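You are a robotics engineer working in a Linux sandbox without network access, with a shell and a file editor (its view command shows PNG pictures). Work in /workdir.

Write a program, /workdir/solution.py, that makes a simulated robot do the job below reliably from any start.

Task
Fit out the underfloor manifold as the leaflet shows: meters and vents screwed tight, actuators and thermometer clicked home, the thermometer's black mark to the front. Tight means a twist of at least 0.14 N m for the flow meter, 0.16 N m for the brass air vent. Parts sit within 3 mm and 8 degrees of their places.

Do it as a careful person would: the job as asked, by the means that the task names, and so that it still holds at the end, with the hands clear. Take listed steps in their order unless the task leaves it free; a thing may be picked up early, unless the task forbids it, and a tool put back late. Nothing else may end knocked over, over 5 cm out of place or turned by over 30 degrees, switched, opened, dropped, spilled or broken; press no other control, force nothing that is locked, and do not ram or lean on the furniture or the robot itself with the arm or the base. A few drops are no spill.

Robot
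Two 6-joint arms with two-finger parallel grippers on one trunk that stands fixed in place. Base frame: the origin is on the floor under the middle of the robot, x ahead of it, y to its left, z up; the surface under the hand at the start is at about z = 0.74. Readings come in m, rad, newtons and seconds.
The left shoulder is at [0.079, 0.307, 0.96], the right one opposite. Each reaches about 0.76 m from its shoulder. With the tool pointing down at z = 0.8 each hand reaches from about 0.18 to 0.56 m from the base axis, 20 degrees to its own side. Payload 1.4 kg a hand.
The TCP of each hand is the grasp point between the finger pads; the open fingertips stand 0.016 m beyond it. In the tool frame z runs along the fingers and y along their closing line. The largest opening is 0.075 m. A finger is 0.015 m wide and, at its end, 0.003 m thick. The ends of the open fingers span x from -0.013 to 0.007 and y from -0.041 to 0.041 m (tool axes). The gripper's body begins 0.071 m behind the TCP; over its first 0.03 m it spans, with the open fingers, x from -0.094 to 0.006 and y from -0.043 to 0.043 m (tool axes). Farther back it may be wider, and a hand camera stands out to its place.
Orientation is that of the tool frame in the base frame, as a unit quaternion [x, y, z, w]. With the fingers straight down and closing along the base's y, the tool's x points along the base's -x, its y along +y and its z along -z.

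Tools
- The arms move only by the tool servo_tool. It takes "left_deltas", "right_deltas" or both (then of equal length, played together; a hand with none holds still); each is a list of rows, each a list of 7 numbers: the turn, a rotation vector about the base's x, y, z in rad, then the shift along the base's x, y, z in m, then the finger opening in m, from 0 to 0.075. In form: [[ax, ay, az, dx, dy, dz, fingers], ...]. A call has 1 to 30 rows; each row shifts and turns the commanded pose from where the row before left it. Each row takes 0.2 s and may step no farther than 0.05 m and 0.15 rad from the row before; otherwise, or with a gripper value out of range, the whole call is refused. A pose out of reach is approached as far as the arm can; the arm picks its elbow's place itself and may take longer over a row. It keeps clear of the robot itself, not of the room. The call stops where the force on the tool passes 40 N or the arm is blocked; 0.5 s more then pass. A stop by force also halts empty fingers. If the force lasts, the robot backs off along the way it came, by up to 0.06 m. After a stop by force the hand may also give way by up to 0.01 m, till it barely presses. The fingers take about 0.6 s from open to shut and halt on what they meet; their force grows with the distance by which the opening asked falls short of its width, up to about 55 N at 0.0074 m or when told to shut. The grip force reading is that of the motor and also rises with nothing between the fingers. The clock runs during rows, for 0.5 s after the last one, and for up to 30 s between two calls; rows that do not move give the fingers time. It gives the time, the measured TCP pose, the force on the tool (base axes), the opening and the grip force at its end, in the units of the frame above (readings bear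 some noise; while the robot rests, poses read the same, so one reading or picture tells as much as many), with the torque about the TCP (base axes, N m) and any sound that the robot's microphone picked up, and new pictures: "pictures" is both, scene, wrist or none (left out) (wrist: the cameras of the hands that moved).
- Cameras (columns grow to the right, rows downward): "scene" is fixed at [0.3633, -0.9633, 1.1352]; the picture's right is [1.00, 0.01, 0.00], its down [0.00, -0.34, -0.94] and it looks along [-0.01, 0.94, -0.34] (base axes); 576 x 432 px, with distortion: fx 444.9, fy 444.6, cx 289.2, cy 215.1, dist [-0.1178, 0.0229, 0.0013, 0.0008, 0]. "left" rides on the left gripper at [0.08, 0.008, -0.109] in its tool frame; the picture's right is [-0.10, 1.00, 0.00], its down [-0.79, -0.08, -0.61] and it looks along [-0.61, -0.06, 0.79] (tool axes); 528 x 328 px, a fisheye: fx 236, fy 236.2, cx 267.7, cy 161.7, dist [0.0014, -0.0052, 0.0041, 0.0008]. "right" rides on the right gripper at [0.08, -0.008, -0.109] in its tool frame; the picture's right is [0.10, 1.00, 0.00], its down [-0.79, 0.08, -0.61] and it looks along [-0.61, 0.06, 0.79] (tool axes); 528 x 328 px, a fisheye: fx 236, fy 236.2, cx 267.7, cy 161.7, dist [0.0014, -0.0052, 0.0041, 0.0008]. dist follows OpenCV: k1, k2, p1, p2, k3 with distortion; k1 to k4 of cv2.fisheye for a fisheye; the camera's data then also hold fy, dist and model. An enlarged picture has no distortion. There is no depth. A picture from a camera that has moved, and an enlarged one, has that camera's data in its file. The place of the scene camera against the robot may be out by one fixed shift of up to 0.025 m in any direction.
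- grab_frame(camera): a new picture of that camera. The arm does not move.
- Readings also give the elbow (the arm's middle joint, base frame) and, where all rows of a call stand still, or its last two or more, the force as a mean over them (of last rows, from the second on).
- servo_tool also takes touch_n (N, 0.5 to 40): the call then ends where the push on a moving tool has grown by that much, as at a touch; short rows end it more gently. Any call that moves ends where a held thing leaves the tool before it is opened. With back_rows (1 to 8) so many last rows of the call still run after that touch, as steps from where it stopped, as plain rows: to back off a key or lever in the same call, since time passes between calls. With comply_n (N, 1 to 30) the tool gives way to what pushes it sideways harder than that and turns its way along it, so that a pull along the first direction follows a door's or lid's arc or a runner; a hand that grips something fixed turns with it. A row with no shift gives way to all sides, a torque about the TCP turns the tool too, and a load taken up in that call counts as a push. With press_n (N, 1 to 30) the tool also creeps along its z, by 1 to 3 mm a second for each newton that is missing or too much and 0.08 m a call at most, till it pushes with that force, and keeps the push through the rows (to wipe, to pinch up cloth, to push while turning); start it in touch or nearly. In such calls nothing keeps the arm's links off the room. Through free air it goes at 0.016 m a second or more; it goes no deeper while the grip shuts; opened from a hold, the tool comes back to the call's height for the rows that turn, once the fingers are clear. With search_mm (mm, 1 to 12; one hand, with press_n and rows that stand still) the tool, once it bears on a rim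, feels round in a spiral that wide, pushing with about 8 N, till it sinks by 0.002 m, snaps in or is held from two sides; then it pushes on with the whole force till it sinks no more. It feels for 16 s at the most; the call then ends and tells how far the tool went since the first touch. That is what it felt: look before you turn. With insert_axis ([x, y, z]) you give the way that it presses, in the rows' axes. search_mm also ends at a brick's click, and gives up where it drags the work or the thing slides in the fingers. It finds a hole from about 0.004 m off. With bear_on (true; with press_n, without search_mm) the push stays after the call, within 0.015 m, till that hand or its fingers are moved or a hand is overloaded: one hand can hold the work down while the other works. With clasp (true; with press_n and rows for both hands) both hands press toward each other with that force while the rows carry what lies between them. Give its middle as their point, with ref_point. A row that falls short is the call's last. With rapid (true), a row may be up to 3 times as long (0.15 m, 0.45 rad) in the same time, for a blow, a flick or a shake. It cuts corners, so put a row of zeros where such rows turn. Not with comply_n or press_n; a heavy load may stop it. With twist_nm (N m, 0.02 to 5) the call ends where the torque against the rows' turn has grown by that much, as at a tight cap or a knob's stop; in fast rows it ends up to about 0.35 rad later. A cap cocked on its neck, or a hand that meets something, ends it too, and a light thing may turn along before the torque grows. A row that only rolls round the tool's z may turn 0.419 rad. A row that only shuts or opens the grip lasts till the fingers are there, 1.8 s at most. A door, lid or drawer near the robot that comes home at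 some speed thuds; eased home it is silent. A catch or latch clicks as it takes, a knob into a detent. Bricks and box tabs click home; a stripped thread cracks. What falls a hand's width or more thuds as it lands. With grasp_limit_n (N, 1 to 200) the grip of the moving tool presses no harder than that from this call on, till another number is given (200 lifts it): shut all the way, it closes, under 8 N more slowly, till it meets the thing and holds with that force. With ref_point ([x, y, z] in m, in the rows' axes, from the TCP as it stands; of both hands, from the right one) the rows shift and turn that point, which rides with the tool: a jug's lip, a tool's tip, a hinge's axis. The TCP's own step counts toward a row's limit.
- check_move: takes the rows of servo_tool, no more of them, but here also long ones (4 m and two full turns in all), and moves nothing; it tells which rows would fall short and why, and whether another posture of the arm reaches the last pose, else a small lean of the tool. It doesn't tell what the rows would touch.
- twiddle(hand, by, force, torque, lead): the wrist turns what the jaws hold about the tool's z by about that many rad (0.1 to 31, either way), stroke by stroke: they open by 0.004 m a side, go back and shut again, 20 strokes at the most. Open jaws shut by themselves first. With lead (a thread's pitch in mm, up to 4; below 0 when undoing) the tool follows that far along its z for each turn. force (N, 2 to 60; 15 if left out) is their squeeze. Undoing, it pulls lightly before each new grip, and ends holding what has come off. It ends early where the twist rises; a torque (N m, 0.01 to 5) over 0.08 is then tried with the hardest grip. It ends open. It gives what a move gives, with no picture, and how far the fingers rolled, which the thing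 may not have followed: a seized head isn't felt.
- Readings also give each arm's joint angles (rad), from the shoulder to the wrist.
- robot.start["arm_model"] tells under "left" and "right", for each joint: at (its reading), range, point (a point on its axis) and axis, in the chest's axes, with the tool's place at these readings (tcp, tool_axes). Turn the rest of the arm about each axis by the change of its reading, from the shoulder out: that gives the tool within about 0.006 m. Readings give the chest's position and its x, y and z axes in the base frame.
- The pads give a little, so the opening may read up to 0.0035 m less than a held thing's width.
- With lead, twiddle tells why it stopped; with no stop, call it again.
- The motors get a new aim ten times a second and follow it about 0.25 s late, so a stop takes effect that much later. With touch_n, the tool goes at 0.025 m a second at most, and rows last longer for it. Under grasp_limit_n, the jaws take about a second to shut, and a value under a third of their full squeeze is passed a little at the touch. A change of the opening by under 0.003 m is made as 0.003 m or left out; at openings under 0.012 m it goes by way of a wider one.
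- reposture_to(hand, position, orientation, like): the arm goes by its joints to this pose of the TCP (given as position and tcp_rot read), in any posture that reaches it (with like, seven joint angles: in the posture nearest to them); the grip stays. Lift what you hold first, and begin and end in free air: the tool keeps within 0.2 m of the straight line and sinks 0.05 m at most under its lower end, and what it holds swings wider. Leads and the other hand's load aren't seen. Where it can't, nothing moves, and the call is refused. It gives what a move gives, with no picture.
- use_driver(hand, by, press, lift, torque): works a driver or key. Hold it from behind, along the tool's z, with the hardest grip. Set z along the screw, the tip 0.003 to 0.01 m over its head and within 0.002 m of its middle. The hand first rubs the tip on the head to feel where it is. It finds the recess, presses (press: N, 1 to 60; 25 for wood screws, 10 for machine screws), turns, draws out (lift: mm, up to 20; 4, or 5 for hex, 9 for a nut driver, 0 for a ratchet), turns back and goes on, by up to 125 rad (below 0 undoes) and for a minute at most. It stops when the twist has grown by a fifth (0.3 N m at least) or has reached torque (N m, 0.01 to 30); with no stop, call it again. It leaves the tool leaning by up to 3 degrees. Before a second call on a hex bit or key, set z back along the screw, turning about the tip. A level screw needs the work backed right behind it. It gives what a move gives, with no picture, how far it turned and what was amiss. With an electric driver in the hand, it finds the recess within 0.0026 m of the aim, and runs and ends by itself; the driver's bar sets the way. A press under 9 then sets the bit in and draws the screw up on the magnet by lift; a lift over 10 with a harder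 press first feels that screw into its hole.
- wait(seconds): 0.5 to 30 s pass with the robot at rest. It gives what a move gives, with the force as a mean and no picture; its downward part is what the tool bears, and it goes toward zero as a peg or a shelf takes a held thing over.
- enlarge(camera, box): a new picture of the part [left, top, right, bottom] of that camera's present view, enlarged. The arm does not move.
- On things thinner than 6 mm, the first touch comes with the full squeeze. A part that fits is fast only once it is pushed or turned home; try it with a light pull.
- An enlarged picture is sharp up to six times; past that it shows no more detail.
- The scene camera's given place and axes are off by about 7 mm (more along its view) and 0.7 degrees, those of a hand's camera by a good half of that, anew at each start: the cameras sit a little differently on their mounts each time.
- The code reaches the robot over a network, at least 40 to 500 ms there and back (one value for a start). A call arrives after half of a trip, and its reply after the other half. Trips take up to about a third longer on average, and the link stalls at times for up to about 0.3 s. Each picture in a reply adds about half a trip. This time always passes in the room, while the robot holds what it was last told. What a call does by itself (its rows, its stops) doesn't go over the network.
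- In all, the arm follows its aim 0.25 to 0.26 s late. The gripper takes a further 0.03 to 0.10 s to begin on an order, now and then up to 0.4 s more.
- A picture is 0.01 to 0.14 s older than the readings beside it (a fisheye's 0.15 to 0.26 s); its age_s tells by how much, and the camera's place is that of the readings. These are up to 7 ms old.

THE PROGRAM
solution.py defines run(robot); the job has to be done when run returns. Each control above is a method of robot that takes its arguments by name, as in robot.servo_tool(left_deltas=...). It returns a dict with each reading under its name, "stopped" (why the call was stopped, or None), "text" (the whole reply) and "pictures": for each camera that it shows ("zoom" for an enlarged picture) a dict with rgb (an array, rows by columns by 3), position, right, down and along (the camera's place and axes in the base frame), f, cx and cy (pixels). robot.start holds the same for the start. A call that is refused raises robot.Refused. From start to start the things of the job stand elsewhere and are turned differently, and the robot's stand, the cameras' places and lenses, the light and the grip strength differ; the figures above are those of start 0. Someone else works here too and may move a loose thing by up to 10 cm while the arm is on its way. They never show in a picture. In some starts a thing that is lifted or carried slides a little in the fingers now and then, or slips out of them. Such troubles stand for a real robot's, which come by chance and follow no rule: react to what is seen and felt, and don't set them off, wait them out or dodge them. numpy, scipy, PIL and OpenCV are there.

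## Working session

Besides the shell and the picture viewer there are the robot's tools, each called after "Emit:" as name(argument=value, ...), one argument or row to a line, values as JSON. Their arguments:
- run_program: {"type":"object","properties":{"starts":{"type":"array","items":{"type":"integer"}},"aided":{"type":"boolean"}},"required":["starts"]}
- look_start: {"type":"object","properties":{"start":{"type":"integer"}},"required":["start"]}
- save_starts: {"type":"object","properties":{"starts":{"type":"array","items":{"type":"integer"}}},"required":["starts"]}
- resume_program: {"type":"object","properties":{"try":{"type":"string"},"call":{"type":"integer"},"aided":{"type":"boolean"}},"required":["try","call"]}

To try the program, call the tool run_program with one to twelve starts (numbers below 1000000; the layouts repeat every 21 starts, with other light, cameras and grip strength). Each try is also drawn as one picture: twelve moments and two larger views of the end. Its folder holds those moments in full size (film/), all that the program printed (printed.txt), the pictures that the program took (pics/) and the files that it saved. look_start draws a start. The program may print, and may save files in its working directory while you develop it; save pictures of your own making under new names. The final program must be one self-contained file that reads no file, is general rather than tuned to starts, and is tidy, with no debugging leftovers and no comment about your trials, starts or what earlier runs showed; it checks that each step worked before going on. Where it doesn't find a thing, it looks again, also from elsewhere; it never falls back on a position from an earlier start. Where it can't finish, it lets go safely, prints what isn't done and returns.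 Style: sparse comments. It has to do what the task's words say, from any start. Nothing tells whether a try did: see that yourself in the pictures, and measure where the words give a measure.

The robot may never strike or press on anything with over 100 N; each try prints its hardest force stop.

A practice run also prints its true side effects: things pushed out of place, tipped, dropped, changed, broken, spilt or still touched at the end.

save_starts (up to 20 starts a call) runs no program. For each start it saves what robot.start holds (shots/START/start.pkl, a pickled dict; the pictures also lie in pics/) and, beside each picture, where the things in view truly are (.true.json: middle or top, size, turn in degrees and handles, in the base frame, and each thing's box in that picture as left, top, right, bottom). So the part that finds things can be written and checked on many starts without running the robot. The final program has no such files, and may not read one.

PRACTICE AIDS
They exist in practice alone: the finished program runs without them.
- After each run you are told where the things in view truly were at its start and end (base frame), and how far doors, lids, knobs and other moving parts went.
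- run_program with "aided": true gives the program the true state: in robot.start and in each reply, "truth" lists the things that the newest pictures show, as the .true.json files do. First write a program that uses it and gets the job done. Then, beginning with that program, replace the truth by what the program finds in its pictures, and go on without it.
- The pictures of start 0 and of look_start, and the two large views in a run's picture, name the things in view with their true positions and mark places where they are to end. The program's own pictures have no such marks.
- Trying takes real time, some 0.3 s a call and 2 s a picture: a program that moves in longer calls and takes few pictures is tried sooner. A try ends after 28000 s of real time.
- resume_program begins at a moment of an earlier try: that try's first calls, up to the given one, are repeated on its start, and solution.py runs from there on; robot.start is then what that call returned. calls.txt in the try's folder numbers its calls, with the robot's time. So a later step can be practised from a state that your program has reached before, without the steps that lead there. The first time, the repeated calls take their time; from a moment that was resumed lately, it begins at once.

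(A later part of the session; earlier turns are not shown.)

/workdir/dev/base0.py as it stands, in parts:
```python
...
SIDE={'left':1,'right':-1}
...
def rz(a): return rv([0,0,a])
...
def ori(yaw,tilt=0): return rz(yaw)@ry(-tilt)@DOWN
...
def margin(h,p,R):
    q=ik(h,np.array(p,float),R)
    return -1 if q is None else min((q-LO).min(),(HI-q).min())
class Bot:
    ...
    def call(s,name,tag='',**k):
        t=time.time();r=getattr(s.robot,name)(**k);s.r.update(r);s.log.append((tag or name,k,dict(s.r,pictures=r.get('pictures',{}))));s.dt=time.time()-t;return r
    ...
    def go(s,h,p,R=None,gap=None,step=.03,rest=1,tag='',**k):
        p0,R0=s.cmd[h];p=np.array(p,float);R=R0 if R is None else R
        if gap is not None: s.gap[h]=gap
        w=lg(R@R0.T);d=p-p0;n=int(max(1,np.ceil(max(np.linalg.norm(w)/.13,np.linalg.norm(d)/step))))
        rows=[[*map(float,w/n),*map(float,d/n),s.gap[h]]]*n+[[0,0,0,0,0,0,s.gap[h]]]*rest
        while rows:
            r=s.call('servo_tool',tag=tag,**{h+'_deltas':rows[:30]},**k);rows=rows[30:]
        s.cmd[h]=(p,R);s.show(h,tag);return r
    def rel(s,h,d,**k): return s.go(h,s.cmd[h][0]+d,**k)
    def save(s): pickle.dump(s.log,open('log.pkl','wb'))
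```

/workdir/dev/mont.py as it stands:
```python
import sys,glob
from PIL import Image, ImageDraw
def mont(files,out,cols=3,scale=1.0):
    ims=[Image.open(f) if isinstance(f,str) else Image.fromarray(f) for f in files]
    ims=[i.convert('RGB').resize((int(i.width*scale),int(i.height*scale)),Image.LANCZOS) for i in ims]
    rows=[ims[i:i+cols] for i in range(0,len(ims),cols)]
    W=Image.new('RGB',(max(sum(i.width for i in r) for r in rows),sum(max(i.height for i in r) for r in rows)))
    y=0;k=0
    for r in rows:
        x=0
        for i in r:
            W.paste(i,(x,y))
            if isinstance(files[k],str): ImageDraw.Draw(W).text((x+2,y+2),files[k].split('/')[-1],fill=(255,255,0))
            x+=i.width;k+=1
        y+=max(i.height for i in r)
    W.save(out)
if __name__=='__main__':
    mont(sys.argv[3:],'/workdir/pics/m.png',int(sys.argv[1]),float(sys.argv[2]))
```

View /workdir/pics/m.png

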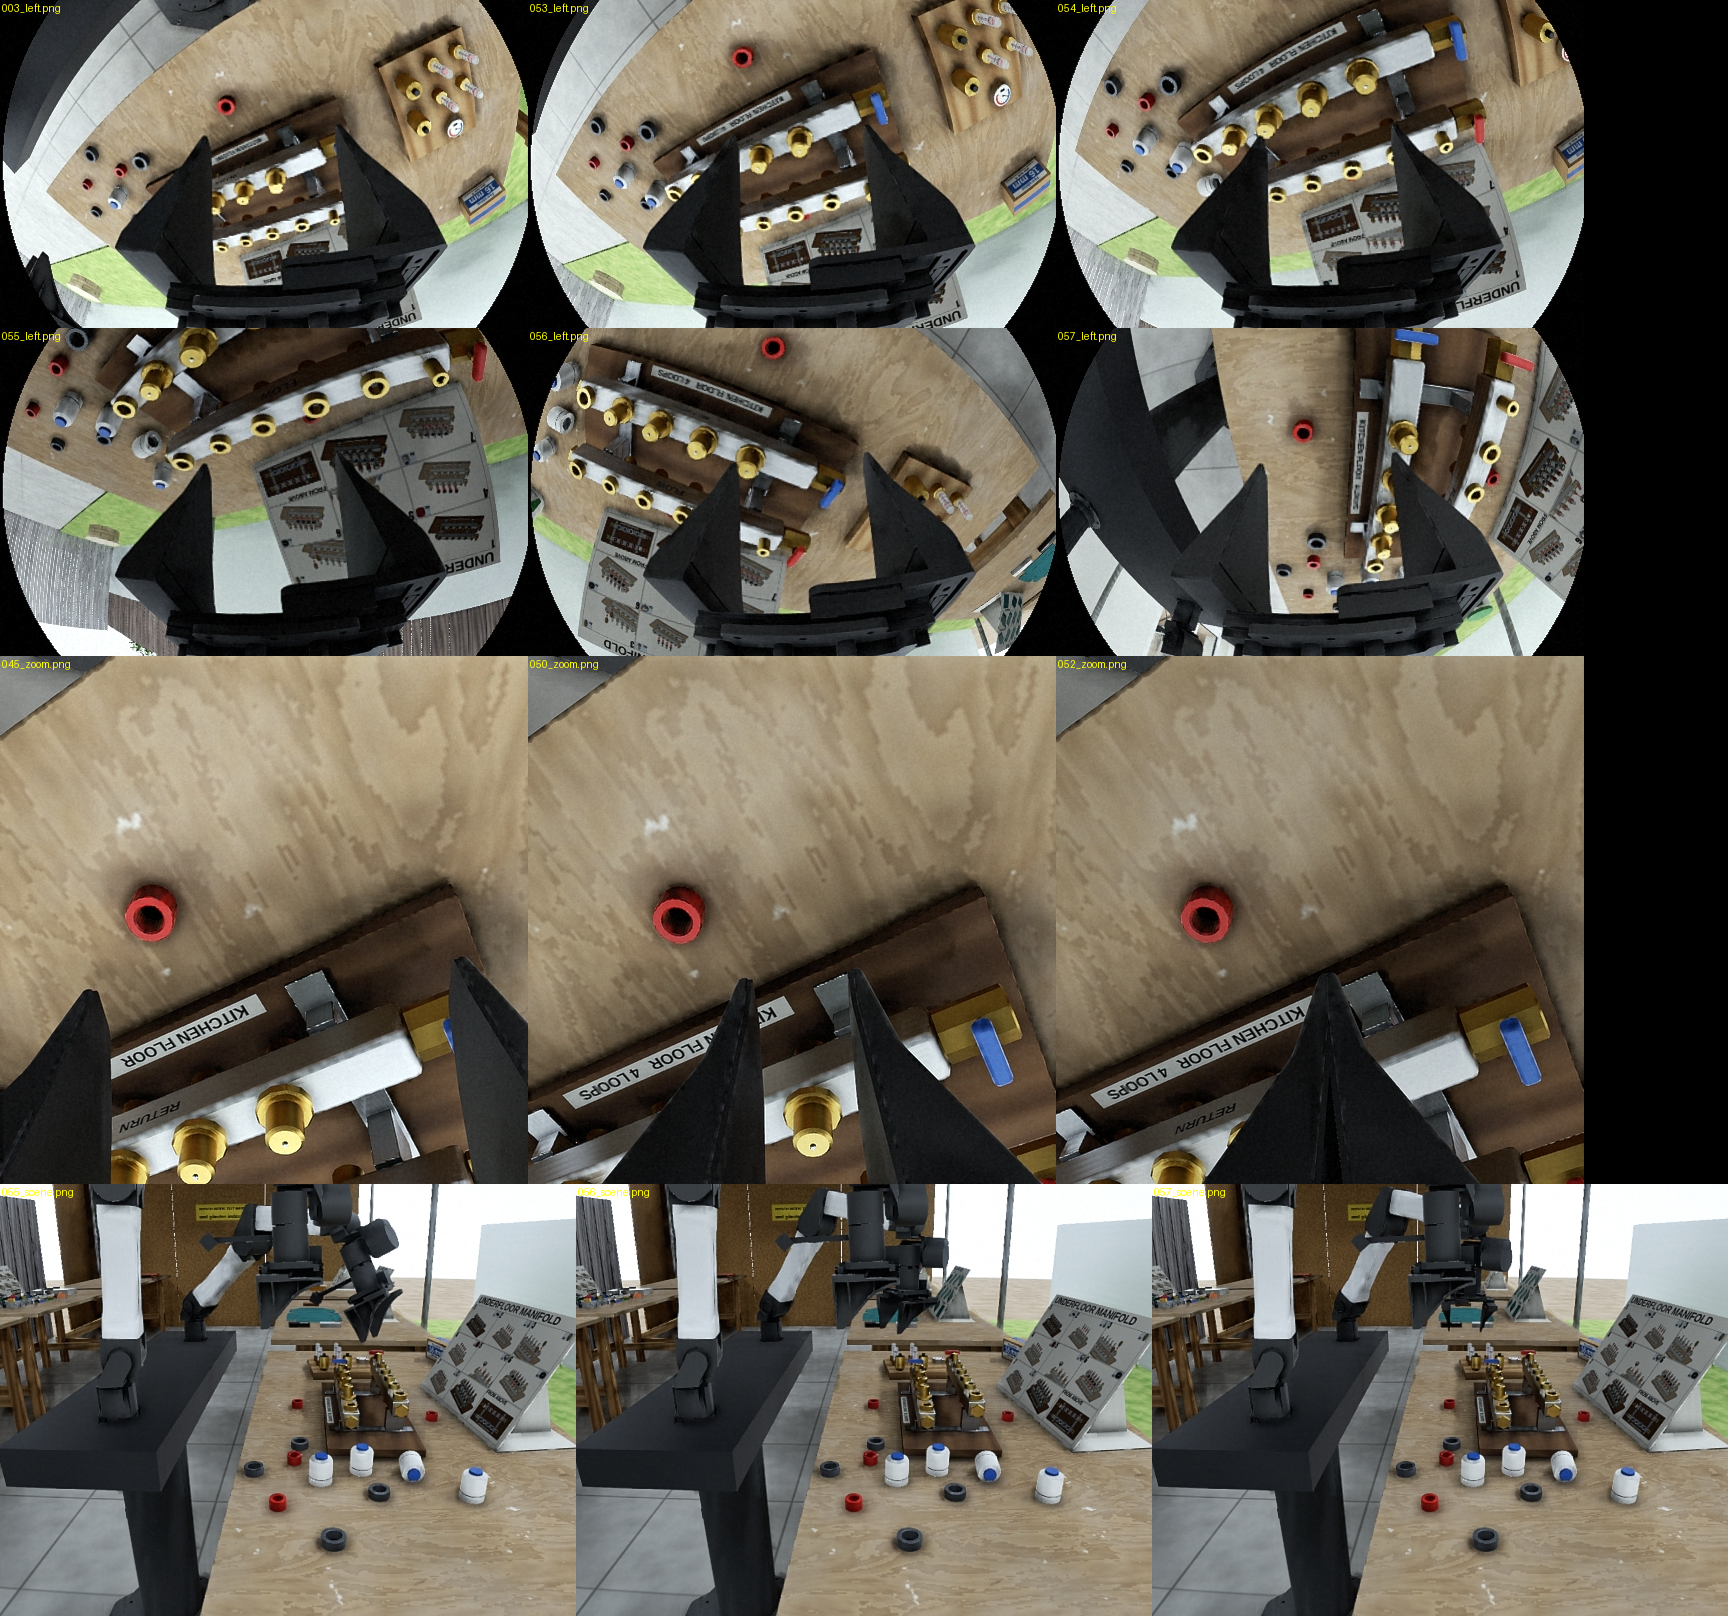

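```bash
cd /workdir; cat >> dev/base0.py <<'E'
def camR(c): return np.array([c['right'],c['down'],c['along']],float).T
def rays_cam(c,uv):
    uv=np.asarray(uv,float).reshape(-1,1,2);K=np.array([[c['f'],0,c['cx']],[0,c.get('fy',c['f']),c['cy']],[0,0,1]])
    if c.get('model')=='fisheye':
        x=(uv[:,0]-K[:2,2])/[K[0,0],K[1,1]];td=np.maximum(np.linalg.norm(x,axis=1),1e-9);t=td.copy();k=c['dist']
        for i in range(5): t=td/(1+k[0]*t**2+k[1]*t**4+k[2]*t**6+k[3]*t**8)
        return np.c_[x*(np.sin(t)/td)[:,None],np.cos(t)]
    x=cv2.undistortPoints(uv,K,np.array(c.get('dist',[0,0,0,0,0]),float))[:,0];d=np.c_[x,np.ones(len(x))]
    return d/np.linalg.norm(d,axis=1)[:,None]
def proj_cam(c,X):
    X=np.asarray(X,float).reshape(-1,3);f=np.array([c['f'],c.get('fy',c['f'])]);o=np.array([c['cx'],c['cy']])
    if c.get('model')=='fisheye':
        r=np.maximum(np.hypot(X[:,0],X[:,1]),1e-12);t=np.arctan2(r,X[:,2]);k=c['dist']
        return X[:,:2]*(t*(1+k[0]*t**2+k[1]*t**4+k[2]*t**6+k[3]*t**8)/r)[:,None]*f+o
    x=X[:,:2]/X[:,2:]
    if 'dist' in c:
        k1,k2,p1,p2,k3=c['dist'];r2=(x*x).sum(1);a,b=x.T
        g=1+k1*r2+k2*r2**2+k3*r2**3
        x=np.c_[a*g+2*p1*a*b+p2*(r2+2*a*a),b*g+p1*(r2+2*b*b)+2*p2*a*b]
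    return x*f+o
def proj(c,X): return proj_cam(c,(np.asarray(X,float).reshape(-1,3)-c['position'])@camR(c))
def onplane(c,uv,z):
    d=rays_cam(c,uv)@camR(c).T;p=np.array(c['position']);return p+d*((z-p[2])/d[:,2])[:,None]
E
cat > dev/t.py <<'E'
exec(open('dev/base0.py').read())
import json
J=lambda n: json.load(open(f'runs/003_start4/pics/{n:03d}_zoom.json'))
M=np.array([.502,.047,.74]);R=rz(np.radians(-107))
def f(n,uv,z,name):
    print(name,(onplane(J(n),uv,z)-M)@R*1e3)
f(6,[(226,120)],.86,'thermo')
f(6,[(358,153),(487,178)],.85,'ports')
f(7,[(712-576,113),(842-576,139),(994-576,170)],.85,'ports')
f(7,[(662-576,338),(796-576,363)],.84,'pins')
f(8,[(1456-1152,132),(1587-1152,158)],.84,'pins')
f(7,[(946-576,406)],.825,'vent')
f(7,[(1132-576,163)],.755,'corner')
f(8,[(1176-1152,230)],.755,'corner')
f(9,[(481,799-435)],.755,'corner')
f(6,[(195,96),(178,165)],.84,'bar')
f(6,[(150,323),(133,395)],.815,'bar')
f(7,[(1044-576,150),(1030-576,228)],.84,'bar')
E
python3 dev/t.py
cat > dev/e1.py <<'E'
def run(robot):
    b=Bot(robot);h='left';D=np.radians
    b.go(h,[.40,.13,.94],ori(D(-25),D(0)),pictures='wrist')
    for box in [(100,0,300,200),(230,0,430,200),(170,100,370,300)]: b.call('enlarge',camera=h,box=list(box))
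    b.go(h,[.47,.12,.90],ori(D(-90),D(0)),pictures='both')
    for box in [(170,0,370,200),(170,100,370,300)]: b.call('enlarge',camera=h,box=list(box))
    b.call('enlarge',camera='scene',box=[300,70,450,190])
    b.call('enlarge',camera='scene',box=[310,160,440,280])
    b.go(h,[.515,.12,.90],ori(D(-90),D(0)),gap=0.01,pictures='both')
    b.go(h,[.515,.12,.81],ori(D(-90),D(0)),pictures='both',touch_n=10)
    for i in range(12):
        b.rel(h,[-.01,0,0],step=.003)
    b.rel(h,[0,0,0],pictures='both')
    b.rel(h,[.02,0,0])
    b.rel(h,[0,0,.1],pictures='both')
    b.save()
E
cat dev/base0.py dev/e1.py > solution.py
```

```text
thermo [[-135.1674   56.3443  120.    ]]
ports [[-80.3829  56.4057 110.    ]
 [-25.5674  56.3216 110.    ]]
ports [[ 29.0139  55.7214 110.    ]
 [ 83.3454  55.2994 110.    ]
 [146.5513  54.5567 110.    ]]
pins [[ 27.5599 -38.9324 100.    ]
 [ 82.7114 -38.3681 100.    ]]
pins [[-82.4462 -37.3456 100.    ]
 [-27.5136 -37.4333 100.    ]]
vent [[145.9018 -40.4099  85.    ]]
corner [[210.9412 101.2176  15.    ]]
corner [[-208.2074  -85.2723   15.    ]]
corner [[208.8355 -87.8237  15.    ]]
bar [[-155.2801   70.8755  100.    ]
 [-154.892    39.5713  100.    ]]
bar [[-155.7902  -23.5206   75.    ]
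 [-155.1233  -55.4092   75.    ]]
bar [[165.7577  70.4402 100.    ]
 [165.7486  36.287  100.    ]]
```

Emit:
run_program(
  starts=[0],
  aided=true,
)

```text
start 0: the program ran to its end; ended at 34 s after 26 calls; force stops 0; side effects: none; picture: runs/005_start0/film.png
truly, at the start (base frame, m): underfloor manifold middle [0.518, -0.005, 0.8], turned -91.0 degrees; red locking collar middle [0.36, 0.054, 0.749], turned -32.0 degrees; red locking collar middle [0.674, -0.023, 0.749], turned -51.0 degrees; red locking collar middle [0.355, -0.237, 0.749], turned 21.0 degrees; red locking collar middle [0.33, -0.387, 0.749], turned -42.0 degrees; grey adapter ring middle [0.283, -0.278, 0.747], turned 73.0 degrees; grey adapter ring middle [0.493, -0.352, 0.747], turned 143.0 degrees; grey adapter ring middle [0.365, -0.17, 0.747], turned 162.0 degrees; grey adapter ring middle [0.41, -0.475, 0.747], turned 49.0 degrees; flow meter middle [0.426, 0.425, 0.787], turned -85.0 degrees; flow meter middle [0.486, 0.43, 0.787], turned -85.0 degrees; flow meter middle [0.431, 0.371, 0.787], turned -85.0 degrees; flow meter middle [0.491, 0.376, 0.787], turned -85.0 degrees; brass air vent middle [0.441, 0.313, 0.784], turned -85.0 degrees; brass air vent middle [0.51, 0.319, 0.784], turned -85.0 degrees; dial thermometer middle [0.569, 0.402, 0.761], turned -85.0 degrees
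truly, at the end (base frame, m): underfloor manifold middle [0.455, 0.008, 0.8], turned -77.0 degrees; red locking collar middle [0.335, 0.049, 0.749], turned -41.0 degrees; red locking collar middle [0.674, -0.023, 0.749], turned -51.0 degrees; red locking collar middle [0.355, -0.237, 0.749], turned 21.0 degrees; red locking collar middle [0.33, -0.387, 0.749], turned -42.0 degrees; grey adapter ring middle [0.283, -0.278, 0.747], turned 73.0 degrees; grey adapter ring middle [0.493, -0.352, 0.747], turned 143.0 degrees; grey adapter ring middle [0.365, -0.17, 0.747], turned 162.0 degrees; grey adapter ring middle [0.41, -0.475, 0.747], turned 49.0 degrees; flow meter middle [0.426, 0.425, 0.787], turned -85.0 degrees; flow meter middle [0.486, 0.43, 0.787], turned -85.0 degrees; flow meter middle [0.431, 0.371, 0.787], turned -85.0 degrees; flow meter middle [0.491, 0.376, 0.787], turned -85.0 degrees; brass air vent middle [0.441, 0.313, 0.784], turned -85.0 degrees; brass air vent middle [0.51, 0.319, 0.784], turned -85.0 degrees; dial thermometer middle [0.569, 0.402, 0.761], turned -85.0 degrees
 l t2.8 [0.4007 0.1295 0.9389] e [ 0.7 -0.5 -1.1] [-0.3 -0.5 -0.3] F [-3.5, 1.2, -1.1] T [0.01, -0.01, -0.02] g 0.0752 0.1  dt2.2
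 l t5.7 [0.4685 0.1209 0.9012] e [-1.5  0.9  1.2] [-0.   0.2  0.9] F [-3.4, 1.6, -0.1] T [0.04, -0.01, 0.02] g 0.0752 0.1  dt2.1
 l t7.1 [0.5082 0.1191 0.8997] e [-6.8 -0.9 -0.3] [-0.6 -1.1  0.6] F [1.8, -1.0, 0.7] T [-0.05, -0.05, 0.04] g 0.0104 0.0  dt1.2
 l t11.6 [0.504  0.1206 0.8125] e [-11.    0.6   2.5] [-0.2 -0.3  0.3] F [-1.1, 0.3, 1.6] T [0.03, -0.03, 0.01] g 0.0104 0.1  dt3.2
 l t13.2 [0.5036 0.1183 0.8079] e [-1.4 -1.7 -2.1] [-0.8 -1.6 -0. ] F [5.8, -1.2, -0.1] T [-0.04, 0.16, 0.12] g 0.01 0.1  dt1.6
 l t14.8 [0.504  0.1171 0.8088] e [ 9.  -2.9 -1.2] [-1.  -4.2  0.2] F [7.9, -2.2, 0.7] T [-0.02, 0.27, 0.29] g 0.0096 0.1  dt1.7
 l t16.3 [0.5045 0.1163 0.8098] e [19.5 -3.7 -0.2] [-1.2 -6.6  0.3] F [11.1, -1.6, -0.3] T [-0.07, 0.37, 0.38] g 0.0096 0.1  dt1.5
 l t17.9 [0.4972 0.114  0.8117] e [22.2 -6.   1.7] [-1.6 -7.5  0.2] F [11.3, -0.6, 0.9] T [-0.06, 0.38, 0.41] g 0.0096 0.1  dt1.8
 l t19.4 [0.4911 0.112  0.8132] e [26.1 -8.   3.2] [-1.9 -8.3  0.2] F [11.9, -1.7, 2.3] T [-0.11, 0.4, 0.43] g 0.0096 0.0  dt2.0
 l t21.0 [0.4828 0.11   0.8132] e [ 27.8 -10.    3.2] [-2.4 -9.   0.2] F [11.8, -1.8, 1.5] T [-0.08, 0.31, 0.35] g 0.0096 0.1  dt1.8
 l t22.6 [0.4731 0.11   0.8118] e [ 28.1 -10.    1.8] [-2.3 -8.9  0.1] F [10.8, -1.4, 0.0] T [-0.04, 0.26, 0.36] g 0.0096 0.1  dt1.9
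 l t24.1 [0.4623 0.1098 0.8115] e [ 27.3 -10.2   1.5] [-2.4 -8.7  0.1] F [11.3, -1.6, -0.1] T [-0.02, 0.24, 0.35] g 0.0096 0.0  dt1.8
 l t25.7 [0.451  0.1098 0.8115] e [ 26.  -10.2   1.5] [-2.4 -8.4 -0. ] F [10.2, -2.0, -0.4] T [-0.04, 0.24, 0.32] g 0.0096 0.1  dt2.1
 l t27.3 [0.4413 0.1092 0.8117] e [ 26.3 -10.8   1.7] [-2.4 -8.6 -0. ] F [12.8, -1.7, 0.8] T [-0.04, 0.34, 0.36] g 0.0096 0.0  dt1.9
 l t28.8 [0.4311 0.1091 0.812 ] e [ 26.1 -10.9   2. ] [-2.4 -8.5 -0. ] F [11.3, -1.3, -1.1] T [0.02, 0.25, 0.36] g 0.0096 0.1  dt2.0
 l t30.4 [0.4213 0.1084 0.8112] e [ 26.3 -11.6   1.2] [-2.5 -8.7  0.1] F [11.5, -2.3, 0.5] T [0.0, 0.36, 0.37] g 0.0096 0.1  dt2.0
 l t31.3 [0.4213 0.1084 0.8112] e [ 26.3 -11.6   1.2] [-2.5 -8.7  0.1] F [11.9, -3.5, 0.5] T [0.01, 0.32, 0.38] g 0.0096 0.1  dt2.0
 l t32.4 [0.4206 0.1126 0.8101] e [ 5.6 -7.4  0.1] [-1.9 -4.   0.7] F [1.7, -0.2, 0.2] T [0.06, 0.05, 0.18] g 0.01 0.1  dt1.2
 l t34.0 [0.4066 0.1207 0.9066] e [-8.4  0.7 -3.4] [ 0.2 -0.3  0.5] F [0.0, -0.1, -0.8] T [-0.01, -0.03, 0.0] g 0.0104 0.0  dt2.0
```

```bash
cd /workdir/runs/005_start0/pics; ls; python3 /workdir/dev/mont.py 3 1 *zoom.png 007_left.png 009_left.png
```

```text
000_left.json
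000_left.png
000_right.json
000_right.png
000_scene.json
000_scene.png
001_left.json
001_left.png
002_zoom.json
002_zoom.png
003_zoom.json
003_zoom.png
004_zoom.json
004_zoom.png
005_left.json
005_left.png
005_scene.json
005_scene.png
006_zoom.json
006_zoom.png
007_zoom.json
007_zoom.png
008_zoom.json
008_zoom.png
009_zoom.json
009_zoom.png
010_left.json
010_left.png
010_scene.json
010_scene.png
011_left.json
011_left.png
011_scene.json
011_scene.png
027_left.json
027_left.png
027_scene.json
027_scene.png
029_left.json
029_left.png
029_scene.json
029_scene.pngTraceback (most recent call last):
  File "/workdir/dev/mont.py", line 18, in <module>
    mont(sys.argv[3:],'/workdir/pics/m.png',int(sys.argv[1]),float(sys.argv[2]))
    ~~~~^^^^^^^^^^^^^^^^^^^^^^^^^^^^^^^^^^^^^^^^^^^^^^^^^^^^^^^^^^^^^^^^^^^^^^^^
  File "/workdir/dev/mont.py", line 4, in mont
    ims=[Image.open(f) if isinstance(f,str) else Image.fromarray(f) for f in files]
         ~~~~~~~~~~^^^
    fp = builtins.open(filename, "rb")
FileNotFoundError: [Errno 2] No such file or directory: '007_left.png'
```

```bash
cd /workdir/runs/005_start0/pics; python3 /workdir/dev/mont.py 3 1 00[23467]_zoom.png 011_left.png 008_zoom.png 009_zoom.png 027_scene.png
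```

```text
(no output)
```

View /workdir/pics/m.png

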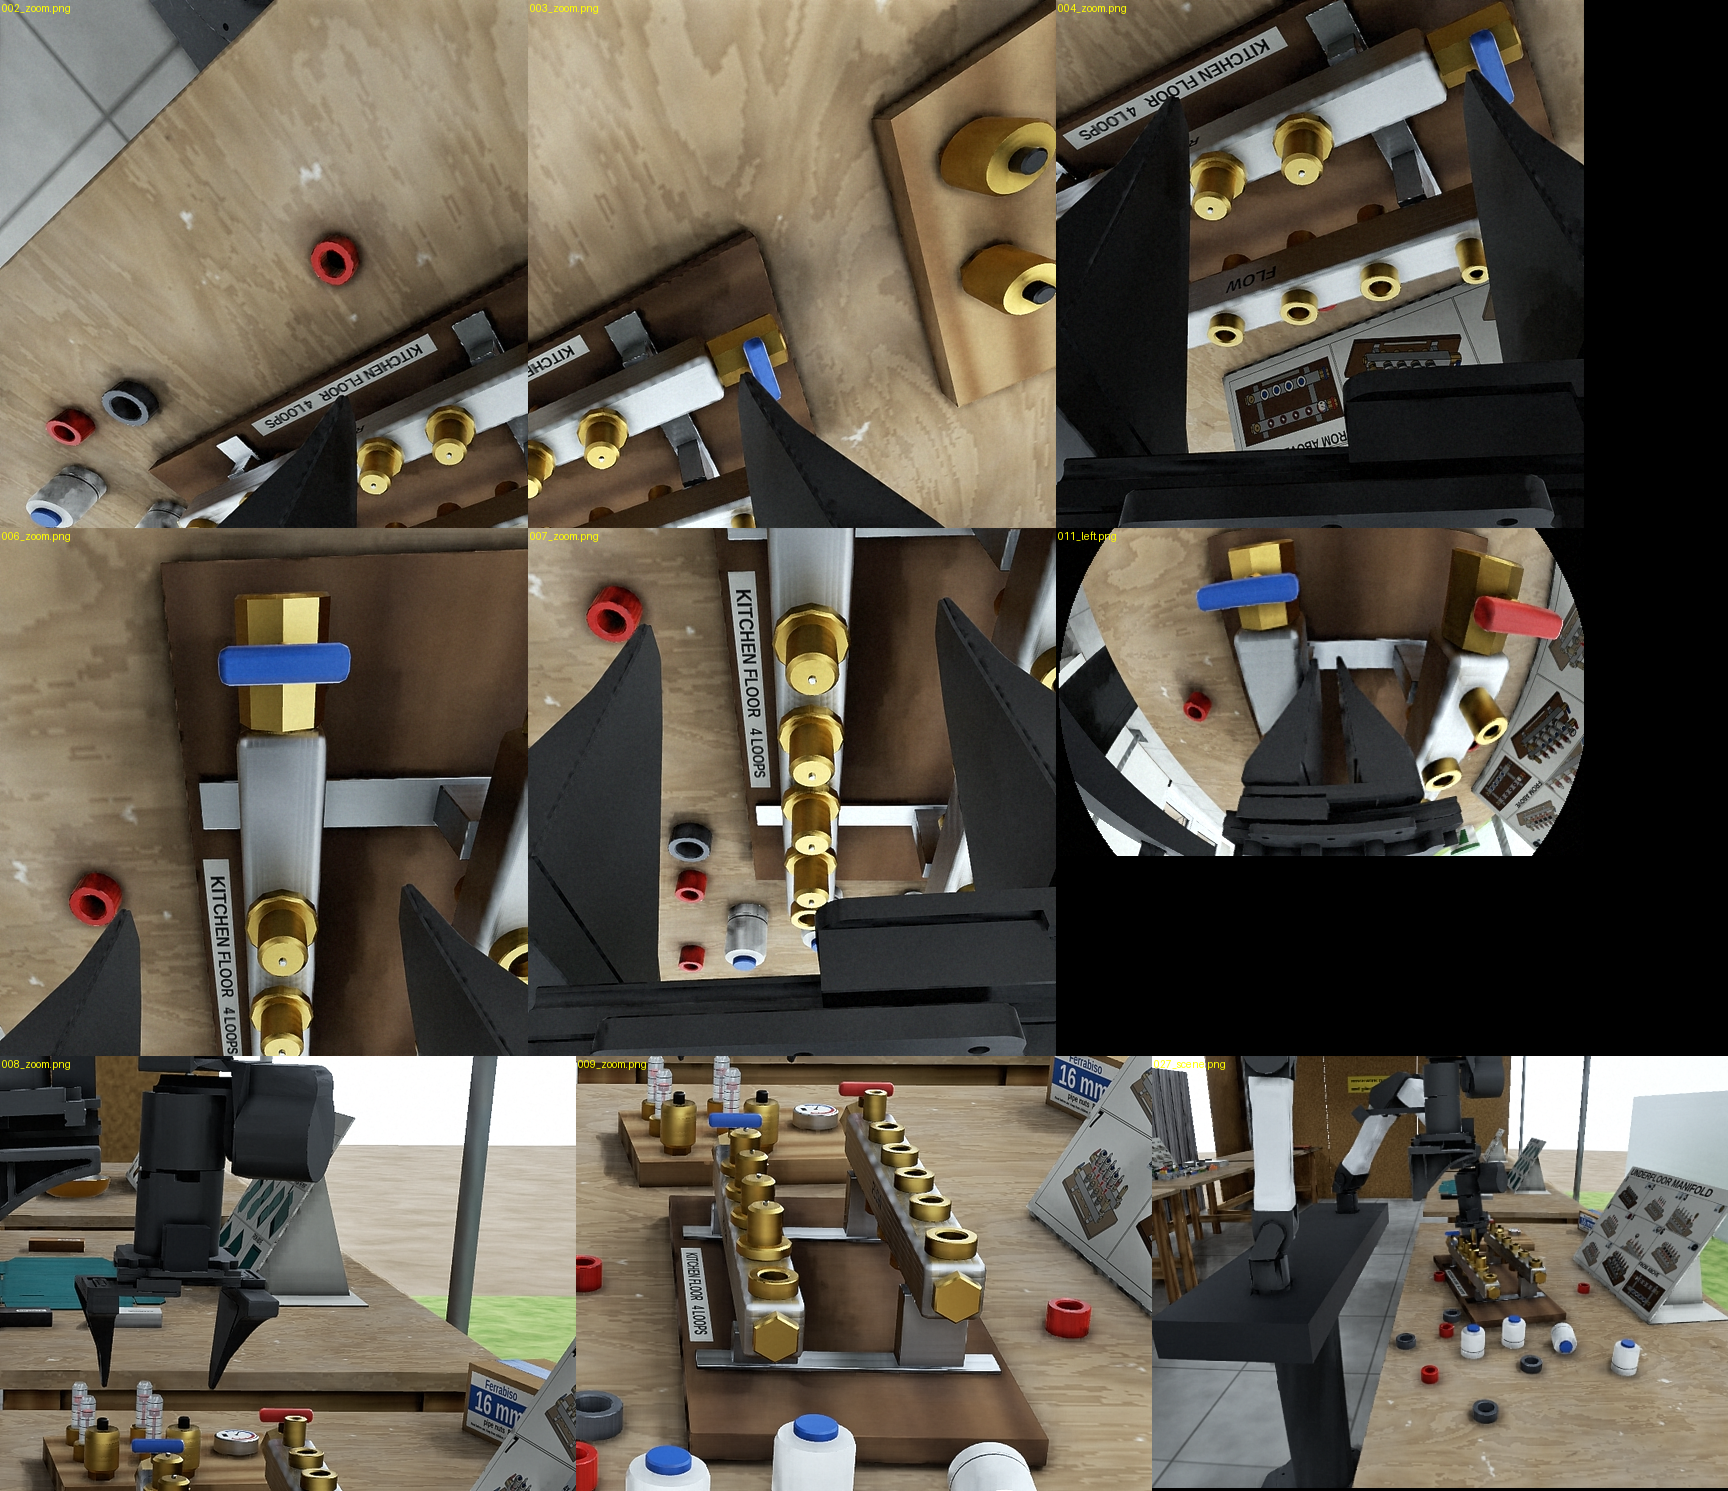

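```bash
cd /workdir; cat > dev/e1.py <<'E'
def zoom_at(b,cam,P,half,tag=''):
    c=b.robot.start['pictures'][cam];u=proj(c,P)[0];d=np.linalg.norm(P-c['position']);s=half*c['f']/d
    box=[max(0,u[0]-s*4/3),max(0,u[1]-s),min(576,u[0]+s*4/3),min(432,u[1]+s)]
    try: b.call('enlarge',tag=tag,camera=cam,box=[int(x) for x in box])
    except Exception as e: print(e)
def run(robot):
    b=Bot(robot);D=np.radians
    T=robot.start['truth'];by={}
    for t in T: by.setdefault(t['name'],[]).append(t)
    M=np.array(by['underfloor manifold'][0]['centre'])
    sc=robot.start['pictures']['scene']
    for dy in (-.14,0,.14): zoom_at(b,'scene',M+[0,dy,0],.085,'man')
    rng=np.random.default_rng(1)
    for h in SIDE:
        s=SIDE[h];n=0
        b.go(h,[.33,.2*s,.98],ori(-s*.3))
        while n<16:
            p=np.array([M[0]+rng.uniform(-.15,.03),M[1]+s*rng.uniform(-.05,.2),rng.uniform(.91,.99)])
            az=np.arctan2(p[1]-.3*s,p[0]-.06);R=ori(az+D(rng.uniform(-70,70)),D(rng.uniform(-5,30)))
            if margin(h,p,R)<.1: continue
            n+=1
            b.go(h,p,R,pictures='wrist',tag='cal',rest=2)
            b.call('enlarge',tag='calz',camera=h,box=[170,40,370,240])
        b.go(h,[.28,.35*s,1.0],ori(0))
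    if sc['position'][1]>0:
        h='left'
        for t in by['flow meter'][:2]+by['dial thermometer']+by['brass air vent'][:1]: zoom_at(b,'scene',np.array(t['centre']),.05,'part')
        S=np.array([.33,.53,.9])
        for yaw,g in ((0,.075),(90,.075),(90,.02)):
            b.go(h,S,ori(D(yaw+10)),gap=g);zoom_at(b,'scene',S+[0,0,.05],.11,'grip');zoom_at(b,'scene',S+[0,0,.02],.045,'grip')
        b.go(h,S,ori(D(10)))
        for t,z,g,tilt in ((by['flow meter'][0],.785,.045,0),(by['brass air vent'][0],.79,.05,0),(by['dial thermometer'][0],.782,.07,20)):
            p=np.array([*t['centre'][:2],z]);R=ori(D(t['yaw']+90),D(tilt))
            b.go(h,p+[0,0,.1],R,gap=g,pictures='wrist',tag='rack');b.call('enlarge',camera=h,box=[170,0,370,200])
            b.go(h,p+[0,0,.05],R,gap=g,pictures='wrist',tag='rack');b.call('enlarge',camera=h,box=[170,0,370,200])
            b.go(h,p,R,step=.01,pictures='wrist',tag='rack');b.call('enlarge',camera=h,box=[200,80,340,220])
            b.go(h,p,R,gap=0,rest=4,pictures='wrist',tag='rack');b.call('enlarge',camera=h,box=[200,80,340,220])
            b.go(h,p+[0,0,.1],R,step=.01,pictures='wrist',tag='rack');b.call('enlarge',camera=h,box=[200,80,340,220])
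            S2=np.array([.33,.56,.97]);b.go(h,S2,ori(D(100),D(tilt)));zoom_at(b,'scene',S2,.045,'held')
            b.go(h,p+[0,0,.1],R);b.go(h,p,R,step=.01);b.go(h,p,R,gap=g,rest=3);b.go(h,p+[0,0,.1],R)
    else:
        im=sc['rgb'].astype(int);m=((im[...,2]-im[...,0]>60)&(im[...,2]-im[...,1]>40)).astype(np.uint8)
        n,l,st,ce=cv2.connectedComponentsWithStats(m)
        for i in range(1,n):
            P=onplane(sc,ce[i],.785)[0]
            if P[1]<-.15 and st[i,4]>10: zoom_at(b,'scene',P-[0,0,.02],.05,'part')
        for t in by.get('white actuator',[])+by['grey adapter ring']+by['red locking collar']:
            if t['centre'][1]<-.15: zoom_at(b,'scene',np.array(t['centre']),.04,'part')
    b.save()
E
cat dev/base0.py dev/e1.py > solution.py
```

```text
(no output)
```

Emit:
run_program(
  starts=[8,17],
  aided=true,
)

```text
start 8: the program ran to its end; ended at 192 s after 133 calls; force stops 0; side effects: none; picture: runs/006_start8/film.png
truly, at the start (base frame, m): underfloor manifold middle [0.549, 0.058, 0.8], turned -96.0 degrees; red locking collar middle [0.309, -0.099, 0.749], turned -92.0 degrees; red locking collar middle [0.312, 0.075, 0.749], turned -153.0 degrees; red locking collar middle [0.382, -0.368, 0.749], turned 180.0 degrees; red locking collar middle [0.498, -0.2, 0.749], turned -162.0 degrees; grey adapter ring middle [0.358, -0.316, 0.747], turned -97.0 degrees; grey adapter ring middle [0.618, -0.38, 0.747], turned -57.0 degrees; grey adapter ring middle [0.667, -0.277, 0.747], turned 37.0 degrees; grey adapter ring middle [0.474, -0.354, 0.747], turned -24.0 degrees; flow meter middle [0.444, 0.443, 0.787], turned -81.0 degrees; flow meter middle [0.503, 0.452, 0.787], turned -81.0 degrees; flow meter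 middle [0.453, 0.389, 0.787], turned -81.0 degrees; flow meter middle [0.512, 0.398, 0.787], turned -81.0 degrees; brass air vent middle [0.467, 0.332, 0.784], turned -81.0 degrees; brass air vent middle [0.536, 0.343, 0.784], turned -81.0 degrees; dial thermometer middle [0.588, 0.43, 0.761], turned -81.0 degrees
truly, at the end (base frame, m): underfloor manifold middle [0.549, 0.058, 0.8], turned -96.0 degrees; red locking collar middle [0.309, -0.099, 0.749], turned -92.0 degrees; red locking collar middle [0.312, 0.075, 0.749], turned -153.0 degrees; red locking collar middle [0.382, -0.368, 0.749], turned 180.0 degrees; red locking collar middle [0.498, -0.2, 0.749], turned -162.0 degrees; grey adapter ring middle [0.358, -0.316, 0.747], turned -97.0 degrees; grey adapter ring middle [0.618, -0.38, 0.747], turned -57.0 degrees; grey adapter ring middle [0.667, -0.277, 0.747], turned 37.0 degrees; grey adapter ring middle [0.474, -0.354, 0.747], turned -24.0 degrees; flow meter middle [0.445, 0.442, 0.787], turned -80.0 degrees; flow meter middle [0.503, 0.452, 0.787], turned -81.0 degrees; flow meter middle [0.453, 0.388, 0.787], turned -81.0 degrees; flow meter middle [0.512, 0.398, 0.787], turned -81.0 degrees; brass air vent middle [0.468, 0.331, 0.784], turned -80.0 degrees; brass air vent middle [0.536, 0.343, 0.784], turned -81.0 degrees; dial thermometer middle [0.598, 0.431, 0.773], turned -81.0 degrees
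 g 0.0505 0.0  dt1.5
rack l t146.2 [0.4655 0.332  0.8416] e [-1.5  0.   1.6] [-0.2  0.2 -0.6] F [0.0, -0.6, 1.6] T [-0.02, 0.03, -0.03] g 0.0505 0.1  dt1.3
rack l t148.4 [0.4662 0.334  0.7923] e [-0.8  2.   2.3] [-0.2  0.1 -0.3] F [0.6, 0.7, 0.1] T [-0.02, 0.05, -0.01] g 0.0505 0.0  dt1.7
rack l t150.5 [0.4662 0.3338 0.792 ] e [-0.8  1.8  2. ] [-0.2 -0.  -0.4] F [0.4, 0.0, 2.5] T [-0.01, -0.03, 0.02] g 0.0291 52.0  dt3.6
rack l t153.6 [0.4677 0.3333 0.8872] e [ 0.7  1.3 -2.8] [-0.2 -0.  -0.4] F [0.4, 0.5, -2.2] T [-0.04, 0.02, 0.01] g 0.0291 51.6  dt4.3
 l t157.2 [0.3311 0.5639 0.9707] e [1.1 3.9 0.7] [ 0.6 -0.2 -0.8] F [-2.5, -2.1, -2.5] T [0.03, 0.0, -0.05] g 0.0291 51.9  dt4.0
 l t160.8 [0.4685 0.3322 0.8905] e [1.5 0.2 0.5] [-0.1 -0.5  0.8] F [-3.6, -1.1, -1.6] T [-0.01, -0.03, 0.0] g 0.0291 51.7  dt3.9
 l t163.6 [0.4679 0.3314 0.7929] e [ 0.9 -0.6  2.9] [-0.2 -0.1  0.5] F [-0.5, 0.4, 0.3] T [-0.04, 0.04, 0.0] g 0.0291 52.1  dt3.0
 l t165.2 [0.4679 0.3312 0.7929] e [ 0.9 -0.8  2.9] [-0.2 -0.1  0.5] F [0.2, -1.0, 1.4] T [-0.01, 0.01, 0.03] g 0.05 0.1  dt1.7
 l t166.8 [0.4687 0.3308 0.887 ] e [ 1.7 -1.2 -3. ] [-0.2 -0.2  0.4] F [0.8, -0.1, -0.9] T [-0.03, 0.0, 0.0] g 0.05 0.1  dt0.9
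rack l t168.8 [0.5862 0.4291 0.8834] e [-1.8 -0.9  1.4] [0.2 0.3 0.6] F [-1.5, -0.9, -0.4] T [-0.04, 0.05, 0.07] g 0.07 0.0  dt1.7
rack l t170.4 [0.5861 0.4302 0.8305] e [-1.9  0.2 -1.5] [0.1 0.7 0.6] F [2.1, -0.1, -0.4] T [0.01, 0.0, 0.01] g 0.07 0.0  dt1.4
rack l t172.7 [0.5863 0.4303 0.7844] e [-1.7  0.3  2.4] [0.2 0.3 0.6] F [-0.4, 0.4, 0.3] T [-0.02, 0.03, 0.0] g 0.07 0.1  dt1.9
rack l t174.9 [0.5877 0.4303 0.7834] e [-0.3  0.3  1.4] [0.2 0.1 0.2] F [1.8, 0.1, 1.1] T [0.03, 0.03, 0.03] g 0.0377 51.7  dt3.7
rack l t178.0 [0.5918 0.4307 0.8837] e [3.8 0.7 1.7] [ 0.3 -0.5  0.2] F [-3.7, -1.8, -1.4] T [0.04, -0.04, 0.02] g 0.0377 52.0  dt4.7
 l t181.6 [0.3347 0.5592 0.9686] e [ 4.7 -0.8 -1.4] [-0.3 -0.2 -1. ] F [-0.7, -0.2, -1.6] T [0.0, -0.04, -0.01] g 0.0377 51.6  dt3.5
 l t185.2 [0.5894 0.431  0.8862] e [1.4 1.  4.2] [ 0.4 -0.9  0.6] F [-2.4, -0.6, 0.0] T [-0.01, -0.04, 0.03] g 0.0377 51.6  dt3.8
 l t188.0 [0.5856 0.43   0.7969] e [-2.4  0.  14.9] [0.1 0.3 0.2] F [-3.9, -1.9, 21.1] T [-0.07, 0.26, 0.01] g 0.0381 51.9  dt3.8
 l t190.5 [0.5866 0.4303 0.8008] e [-1.4  0.3 18.8] [ 0.2 -0.2  0.4] F [1.2, -0.5, 0.6] T [0.0, 0.0, 0.02] g 0.07 0.0  dt3.3
 l t192.1 [0.5908 0.4312 0.8843] e [2.8 1.2 2.3] [ 0.3 -1.   0.2] F [-4.1, -1.1, -0.4] T [0.01, -0.05, 0.02] g 0.07 0.1  dt0.9

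start 17: the program ran to its end; ended at 102 s after 78 calls; force stops 0; side effects: none; picture: runs/006_start17/film.png
truly, at the start (base frame, m): underfloor manifold middle [0.502, 0.016, 0.8], turned -89.0 degrees; red locking collar middle [0.336, 0.086, 0.749], turned 155.0 degrees; red locking collar middle [0.296, 0.202, 0.749], turned -176.0 degrees; red locking collar middle [0.324, -0.197, 0.749], turned -142.0 degrees; grey adapter ring middle [0.323, -0.078, 0.747], turned -55.0 degrees; grey adapter ring middle [0.353, -0.309, 0.747], turned -18.0 degrees; grey adapter ring middle [0.29, -0.282, 0.747], turned 146.0 degrees; grey adapter ring middle [0.353, -0.394, 0.747], turned -40.0 degrees; flow meter middle [0.354, 0.391, 0.787], turned -73.0 degrees; flow meter middle [0.412, 0.409, 0.787], turned -73.0 degrees; flow meter middle [0.371, 0.338, 0.787], turned -73.0 degrees; flow meter middle [0.428, 0.356, 0.787], turned -73.0 degrees; brass air vent middle [0.393, 0.284, 0.784], turned -73.0 degrees; brass air vent middle [0.46, 0.305, 0.784], turned -73.0 degrees; dial thermometer middle [0.498, 0.399, 0.761], turned -73.0 degrees; white actuator middle [0.509, -0.276, 0.759], turned 77.0 degrees
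truly, at the end (base frame, m): underfloor manifold middle [0.502, 0.016, 0.8], turned -89.0 degrees; red locking collar middle [0.336, 0.086, 0.749], turned 155.0 degrees; red locking collar middle [0.296, 0.202, 0.749], turned -176.0 degrees; red locking collar middle [0.324, -0.197, 0.749], turned -142.0 degrees; grey adapter ring middle [0.323, -0.078, 0.747], turned -55.0 degrees; grey adapter ring middle [0.353, -0.309, 0.747], turned -18.0 degrees; grey adapter ring middle [0.29, -0.282, 0.747], turned 146.0 degrees; grey adapter ring middle [0.353, -0.394, 0.747], turned -40.0 degrees; flow meter middle [0.354, 0.391, 0.787], turned -73.0 degrees; flow meter middle [0.412, 0.409, 0.787], turned -73.0 degrees; flow meter middle [0.371, 0.338, 0.787], turned -73.0 degrees; flow meter middle [0.428, 0.356, 0.787], turned -73.0 degrees; brass air vent middle [0.393, 0.284, 0.784], turned -73.0 degrees; brass air vent middle [0.46, 0.305, 0.784], turned -73.0 degrees; dial thermometer middle [0.498, 0.399, 0.761], turned -73.0 degrees; white actuator middle [0.509, -0.276, 0.759], turned 77.0 degrees
  0.3498 0.9985] e [ 0.  -0.2 -1.5] [0.2 0.  0.9] F [-0.4, 0.4, -1.0] T [0.01, -0.01, 0.01] g 0.075 0.0  dt2.0
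 r t51.1 [ 0.3275 -0.2     0.9804] e [-2.5  0.   0.4] [ 0.3  0.4 -0.8] F [-1.2, 0.9, -0.3] T [0.02, 0.03, 0.0] g 0.075 0.0  dt0.8
cal r t53.4 [ 0.3743 -0.0295  0.9458] e [-0.9 -1.4  2.1] [-0.5 -0.1 -0.7] F [-0.2, -0.1, -0.6] T [-0.01, 0.0, -0.04] g 0.075 0.1  dt2.2
cal r t56.6 [ 0.4584 -0.1431  0.9683] e [0.8 0.8 0.2] [ 0.5 -0.4  0.5] F [-3.3, -1.0, -1.8] T [0.01, -0.03, 0.09] g 0.075 0.0  dt1.9
cal r t59.6 [ 0.4089 -0.0809  0.9849] e [ 0.6 -2.7 -2.8] [-0.9  0.5 -0.8] F [2.6, 1.2, 1.0] T [-0.01, 0.04, 0.02] g 0.075 0.0  dt2.3
cal r t63.1 [ 0.3675 -0.0544  0.9282] e [1.6 1.7 1.2] [ 0.8 -0.1  0.6] F [-1.0, -1.6, -0.9] T [0.03, -0.01, -0.02] g 0.075 0.0  dt2.4
cal r t65.2 [0.4858 0.0199 0.9396] e [ 1.8  0.9 -1.8] [ 0.7  0.4 -0.4] F [1.6, 1.1, 0.3] T [-0.01, 0.02, -0.05] g 0.075 0.0  dt1.7
cal r t67.7 [ 0.427  -0.1767  0.9596] e [ 4.8  1.  -0.4] [-0.  -0.3 -0.6] F [1.6, 1.7, 0.6] T [0.02, -0.01, -0.01] g 0.075 0.1  dt1.9
cal r t70.4 [ 0.4107 -0.0319  0.9859] e [3.1 1.  0.6] [ 0.8 -0.1  0.7] F [-2.3, -3.3, -1.7] T [0.01, -0.01, 0.05] g 0.075 0.0  dt2.0
cal r t73.5 [ 0.4099 -0.1854  0.9325] e [ 3.3 -1.6  1.5] [-0.3 -0.1 -0.5] F [-2.1, 0.1, -0.3] T [0.0, 0.0, 0.0] g 0.075 0.1  dt2.3
cal r t75.8 [ 0.4562 -0.03    0.9764] e [3.  0.9 3.1] [ 0.6 -0.2  0.8] F [-3.4, -2.3, -1.5] T [0.0, -0.02, 0.05] g 0.075 0.0  dt1.9
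cal r t78.1 [ 0.3689 -0.1767  0.9524] e [ 3.4 -2.  -0.8] [-0.3  0.1 -0.6] F [0.7, 0.5, -0.3] T [-0.02, -0.03, -0.05] g 0.075 0.0  dt1.9
cal r t80.4 [ 0.3832 -0.1713  0.9244] e [2.7 0.7 2.1] [0.8 0.1 0.7] F [-2.7, -1.1, -0.8] T [0.05, -0.02, 0.0] g 0.075 0.0  dt2.0
cal r t83.7 [ 0.3901 -0.0705  0.9485] e [ 3.6 -2.3  2.4] [-0.6 -0.5 -0.5] F [-0.1, 0.2, -0.2] T [-0.02, -0.04, -0.02] g 0.075 0.2  dt2.8
cal r t86.2 [ 0.375  -0.0237  0.9196] e [1.7 0.4 2.1] [0.8 0.1 0.5] F [-2.1, -2.8, -0.3] T [0.04, 0.02, 0.03] g 0.075 0.1  dt2.1
cal r t88.0 [ 0.4003 -0.0099  0.9166] e [ 0.7 -3.8 -1.2] [-1.3  0.8 -0.4] F [0.3, 1.7, -0.4] T [-0.04, 0.01, -0.04] g 0.075 0.0  dt2.0
cal r t92.7 [ 0.4375 -0.1543  0.9377] e [2.1 0.8 2.4] [ 0.9 -0.2  0.6] F [-1.2, -0.5, 0.7] T [0.04, 0.01, 0.01] g 0.075 0.1  dt3.5
cal r t97.6 [ 0.3798 -0.0338  0.939 ] e [ 4.  -3.1  1.9] [-0.5 -0.3 -0.5] F [-1.9, -1.7, -0.1] T [-0.03, -0.04, 0.0] g 0.075 0.0  dt3.7
 r t101.1 [ 0.2835 -0.3495  0.999 ] e [ 3.5  0.5 -1. ] [0.5 0.  0.6] F [0.2, 0.5, -1.4] T [0.04, -0.04, 0.04] g 0.075 0.1  dt2.0
```

```bash
cd /workdir; ls -la runs/*/log.pkl
```

```text
-rw-r--r-- 1 agent agent 14454015 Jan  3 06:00 runs/004_start0/log.pkl
-rw-r--r-- 1 agent agent 14433184 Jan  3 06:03 runs/005_start0/log.pkl
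-rw-r--r-- 1 agent agent 52996832 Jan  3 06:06 runs/006_start17/log.pkl
-rw-r--r-- 1 agent agent 78063385 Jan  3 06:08 runs/006_start8/log.pkl
```

```bash
cd /workdir; df -h . | tail -1; cat > dev/t.py <<'E'
import pickle,sys
sys.path.insert(0,'dev')
from mont import mont
L=pickle.load(open('runs/006_start8/log.pkl','rb'))
L2=pickle.load(open('runs/006_start17/log.pkl','rb'))
g=lambda L,tags:[r['pictures']['zoom']['rgb'] for t,k,r in L if t in tags and 'zoom' in r['pictures']]
mont(g(L,['grip','held']),'pics/m.png',3)
mont(g(L,['enlarge']),'pics/m2.png',5,.7)
mont(g(L,['part'])[1:]+g(L2,['part'])[:9],'pics/m3.png',4,.75)
for t,k,r in L:
    if t=='rack': print(r['left_position'],r['left_finger_gap'])
print(L[-3][2]['text'])
E
python3 dev/t.py
```

```text
/dev/vda        252G  1.7G   80G   3% /
[0.4459, 0.4429, 0.8854] 0.0445
[0.4421, 0.4419, 0.8353] 0.0445
[0.4429, 0.4429, 0.7866] 0.0445
[0.4429, 0.4429, 0.7856] 0.0224
[0.4458, 0.4427, 0.88] 0.0224
[0.4687, 0.3349, 0.8887] 0.0505
[0.4655, 0.332, 0.8416] 0.0505
[0.4662, 0.334, 0.7923] 0.0505
[0.4662, 0.3338, 0.792] 0.0291
[0.4677, 0.3333, 0.8872] 0.0291
[0.5862, 0.4291, 0.8834] 0.07
[0.5861, 0.4302, 0.8305] 0.07
[0.5863, 0.4303, 0.7844] 0.07
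[0.5877, 0.4303, 0.7834] 0.0377
[0.5918, 0.4307, 0.8837] 0.0377
time_s: 188.0
left_position: [0.5856, 0.43, 0.7969]
left_tcp_rot: [-0.079, 0.982, 0.015, 0.171]
left_contact_force: [-3.9, -1.9, 21.1]
left_torque: [-0.07, 0.26, 0.01]
left_finger_gap: 0.0381
left_finger_force: 51.9
left_joint angles: [-0.244, 1.084, 0.0, 0.908, 0.803, 1.545, -0.079]
left_elbow: [0.3059, 0.361, 1.083]
right_position: [0.2836, -0.3514, 1.003]
right_tcp_rot: [0.006, 1.0, -0.003, 0.001]
right_contact_force: [0.2, -0.4, -0.7]
right_torque: [-0.02, -0.03, -0.02]
right_finger_gap: 0.075
right_finger_force: 0.1
right_joint angles: [-0.188, 0.002, 0.0, 1.733, 1.405, 1.576, -0.176]
right_elbow: [0.08, -0.304, 1.224]
left joints allow a turn about the tool's z of: [1.92, -2.094]
chest position: [-0.0003, -0.0004, 0.9601]
chest axes: [[1.0, 0.0, 0.0005], [0.0, 1.0, 0.0003], [-0.0005, -0.0003, 1.0]]
```

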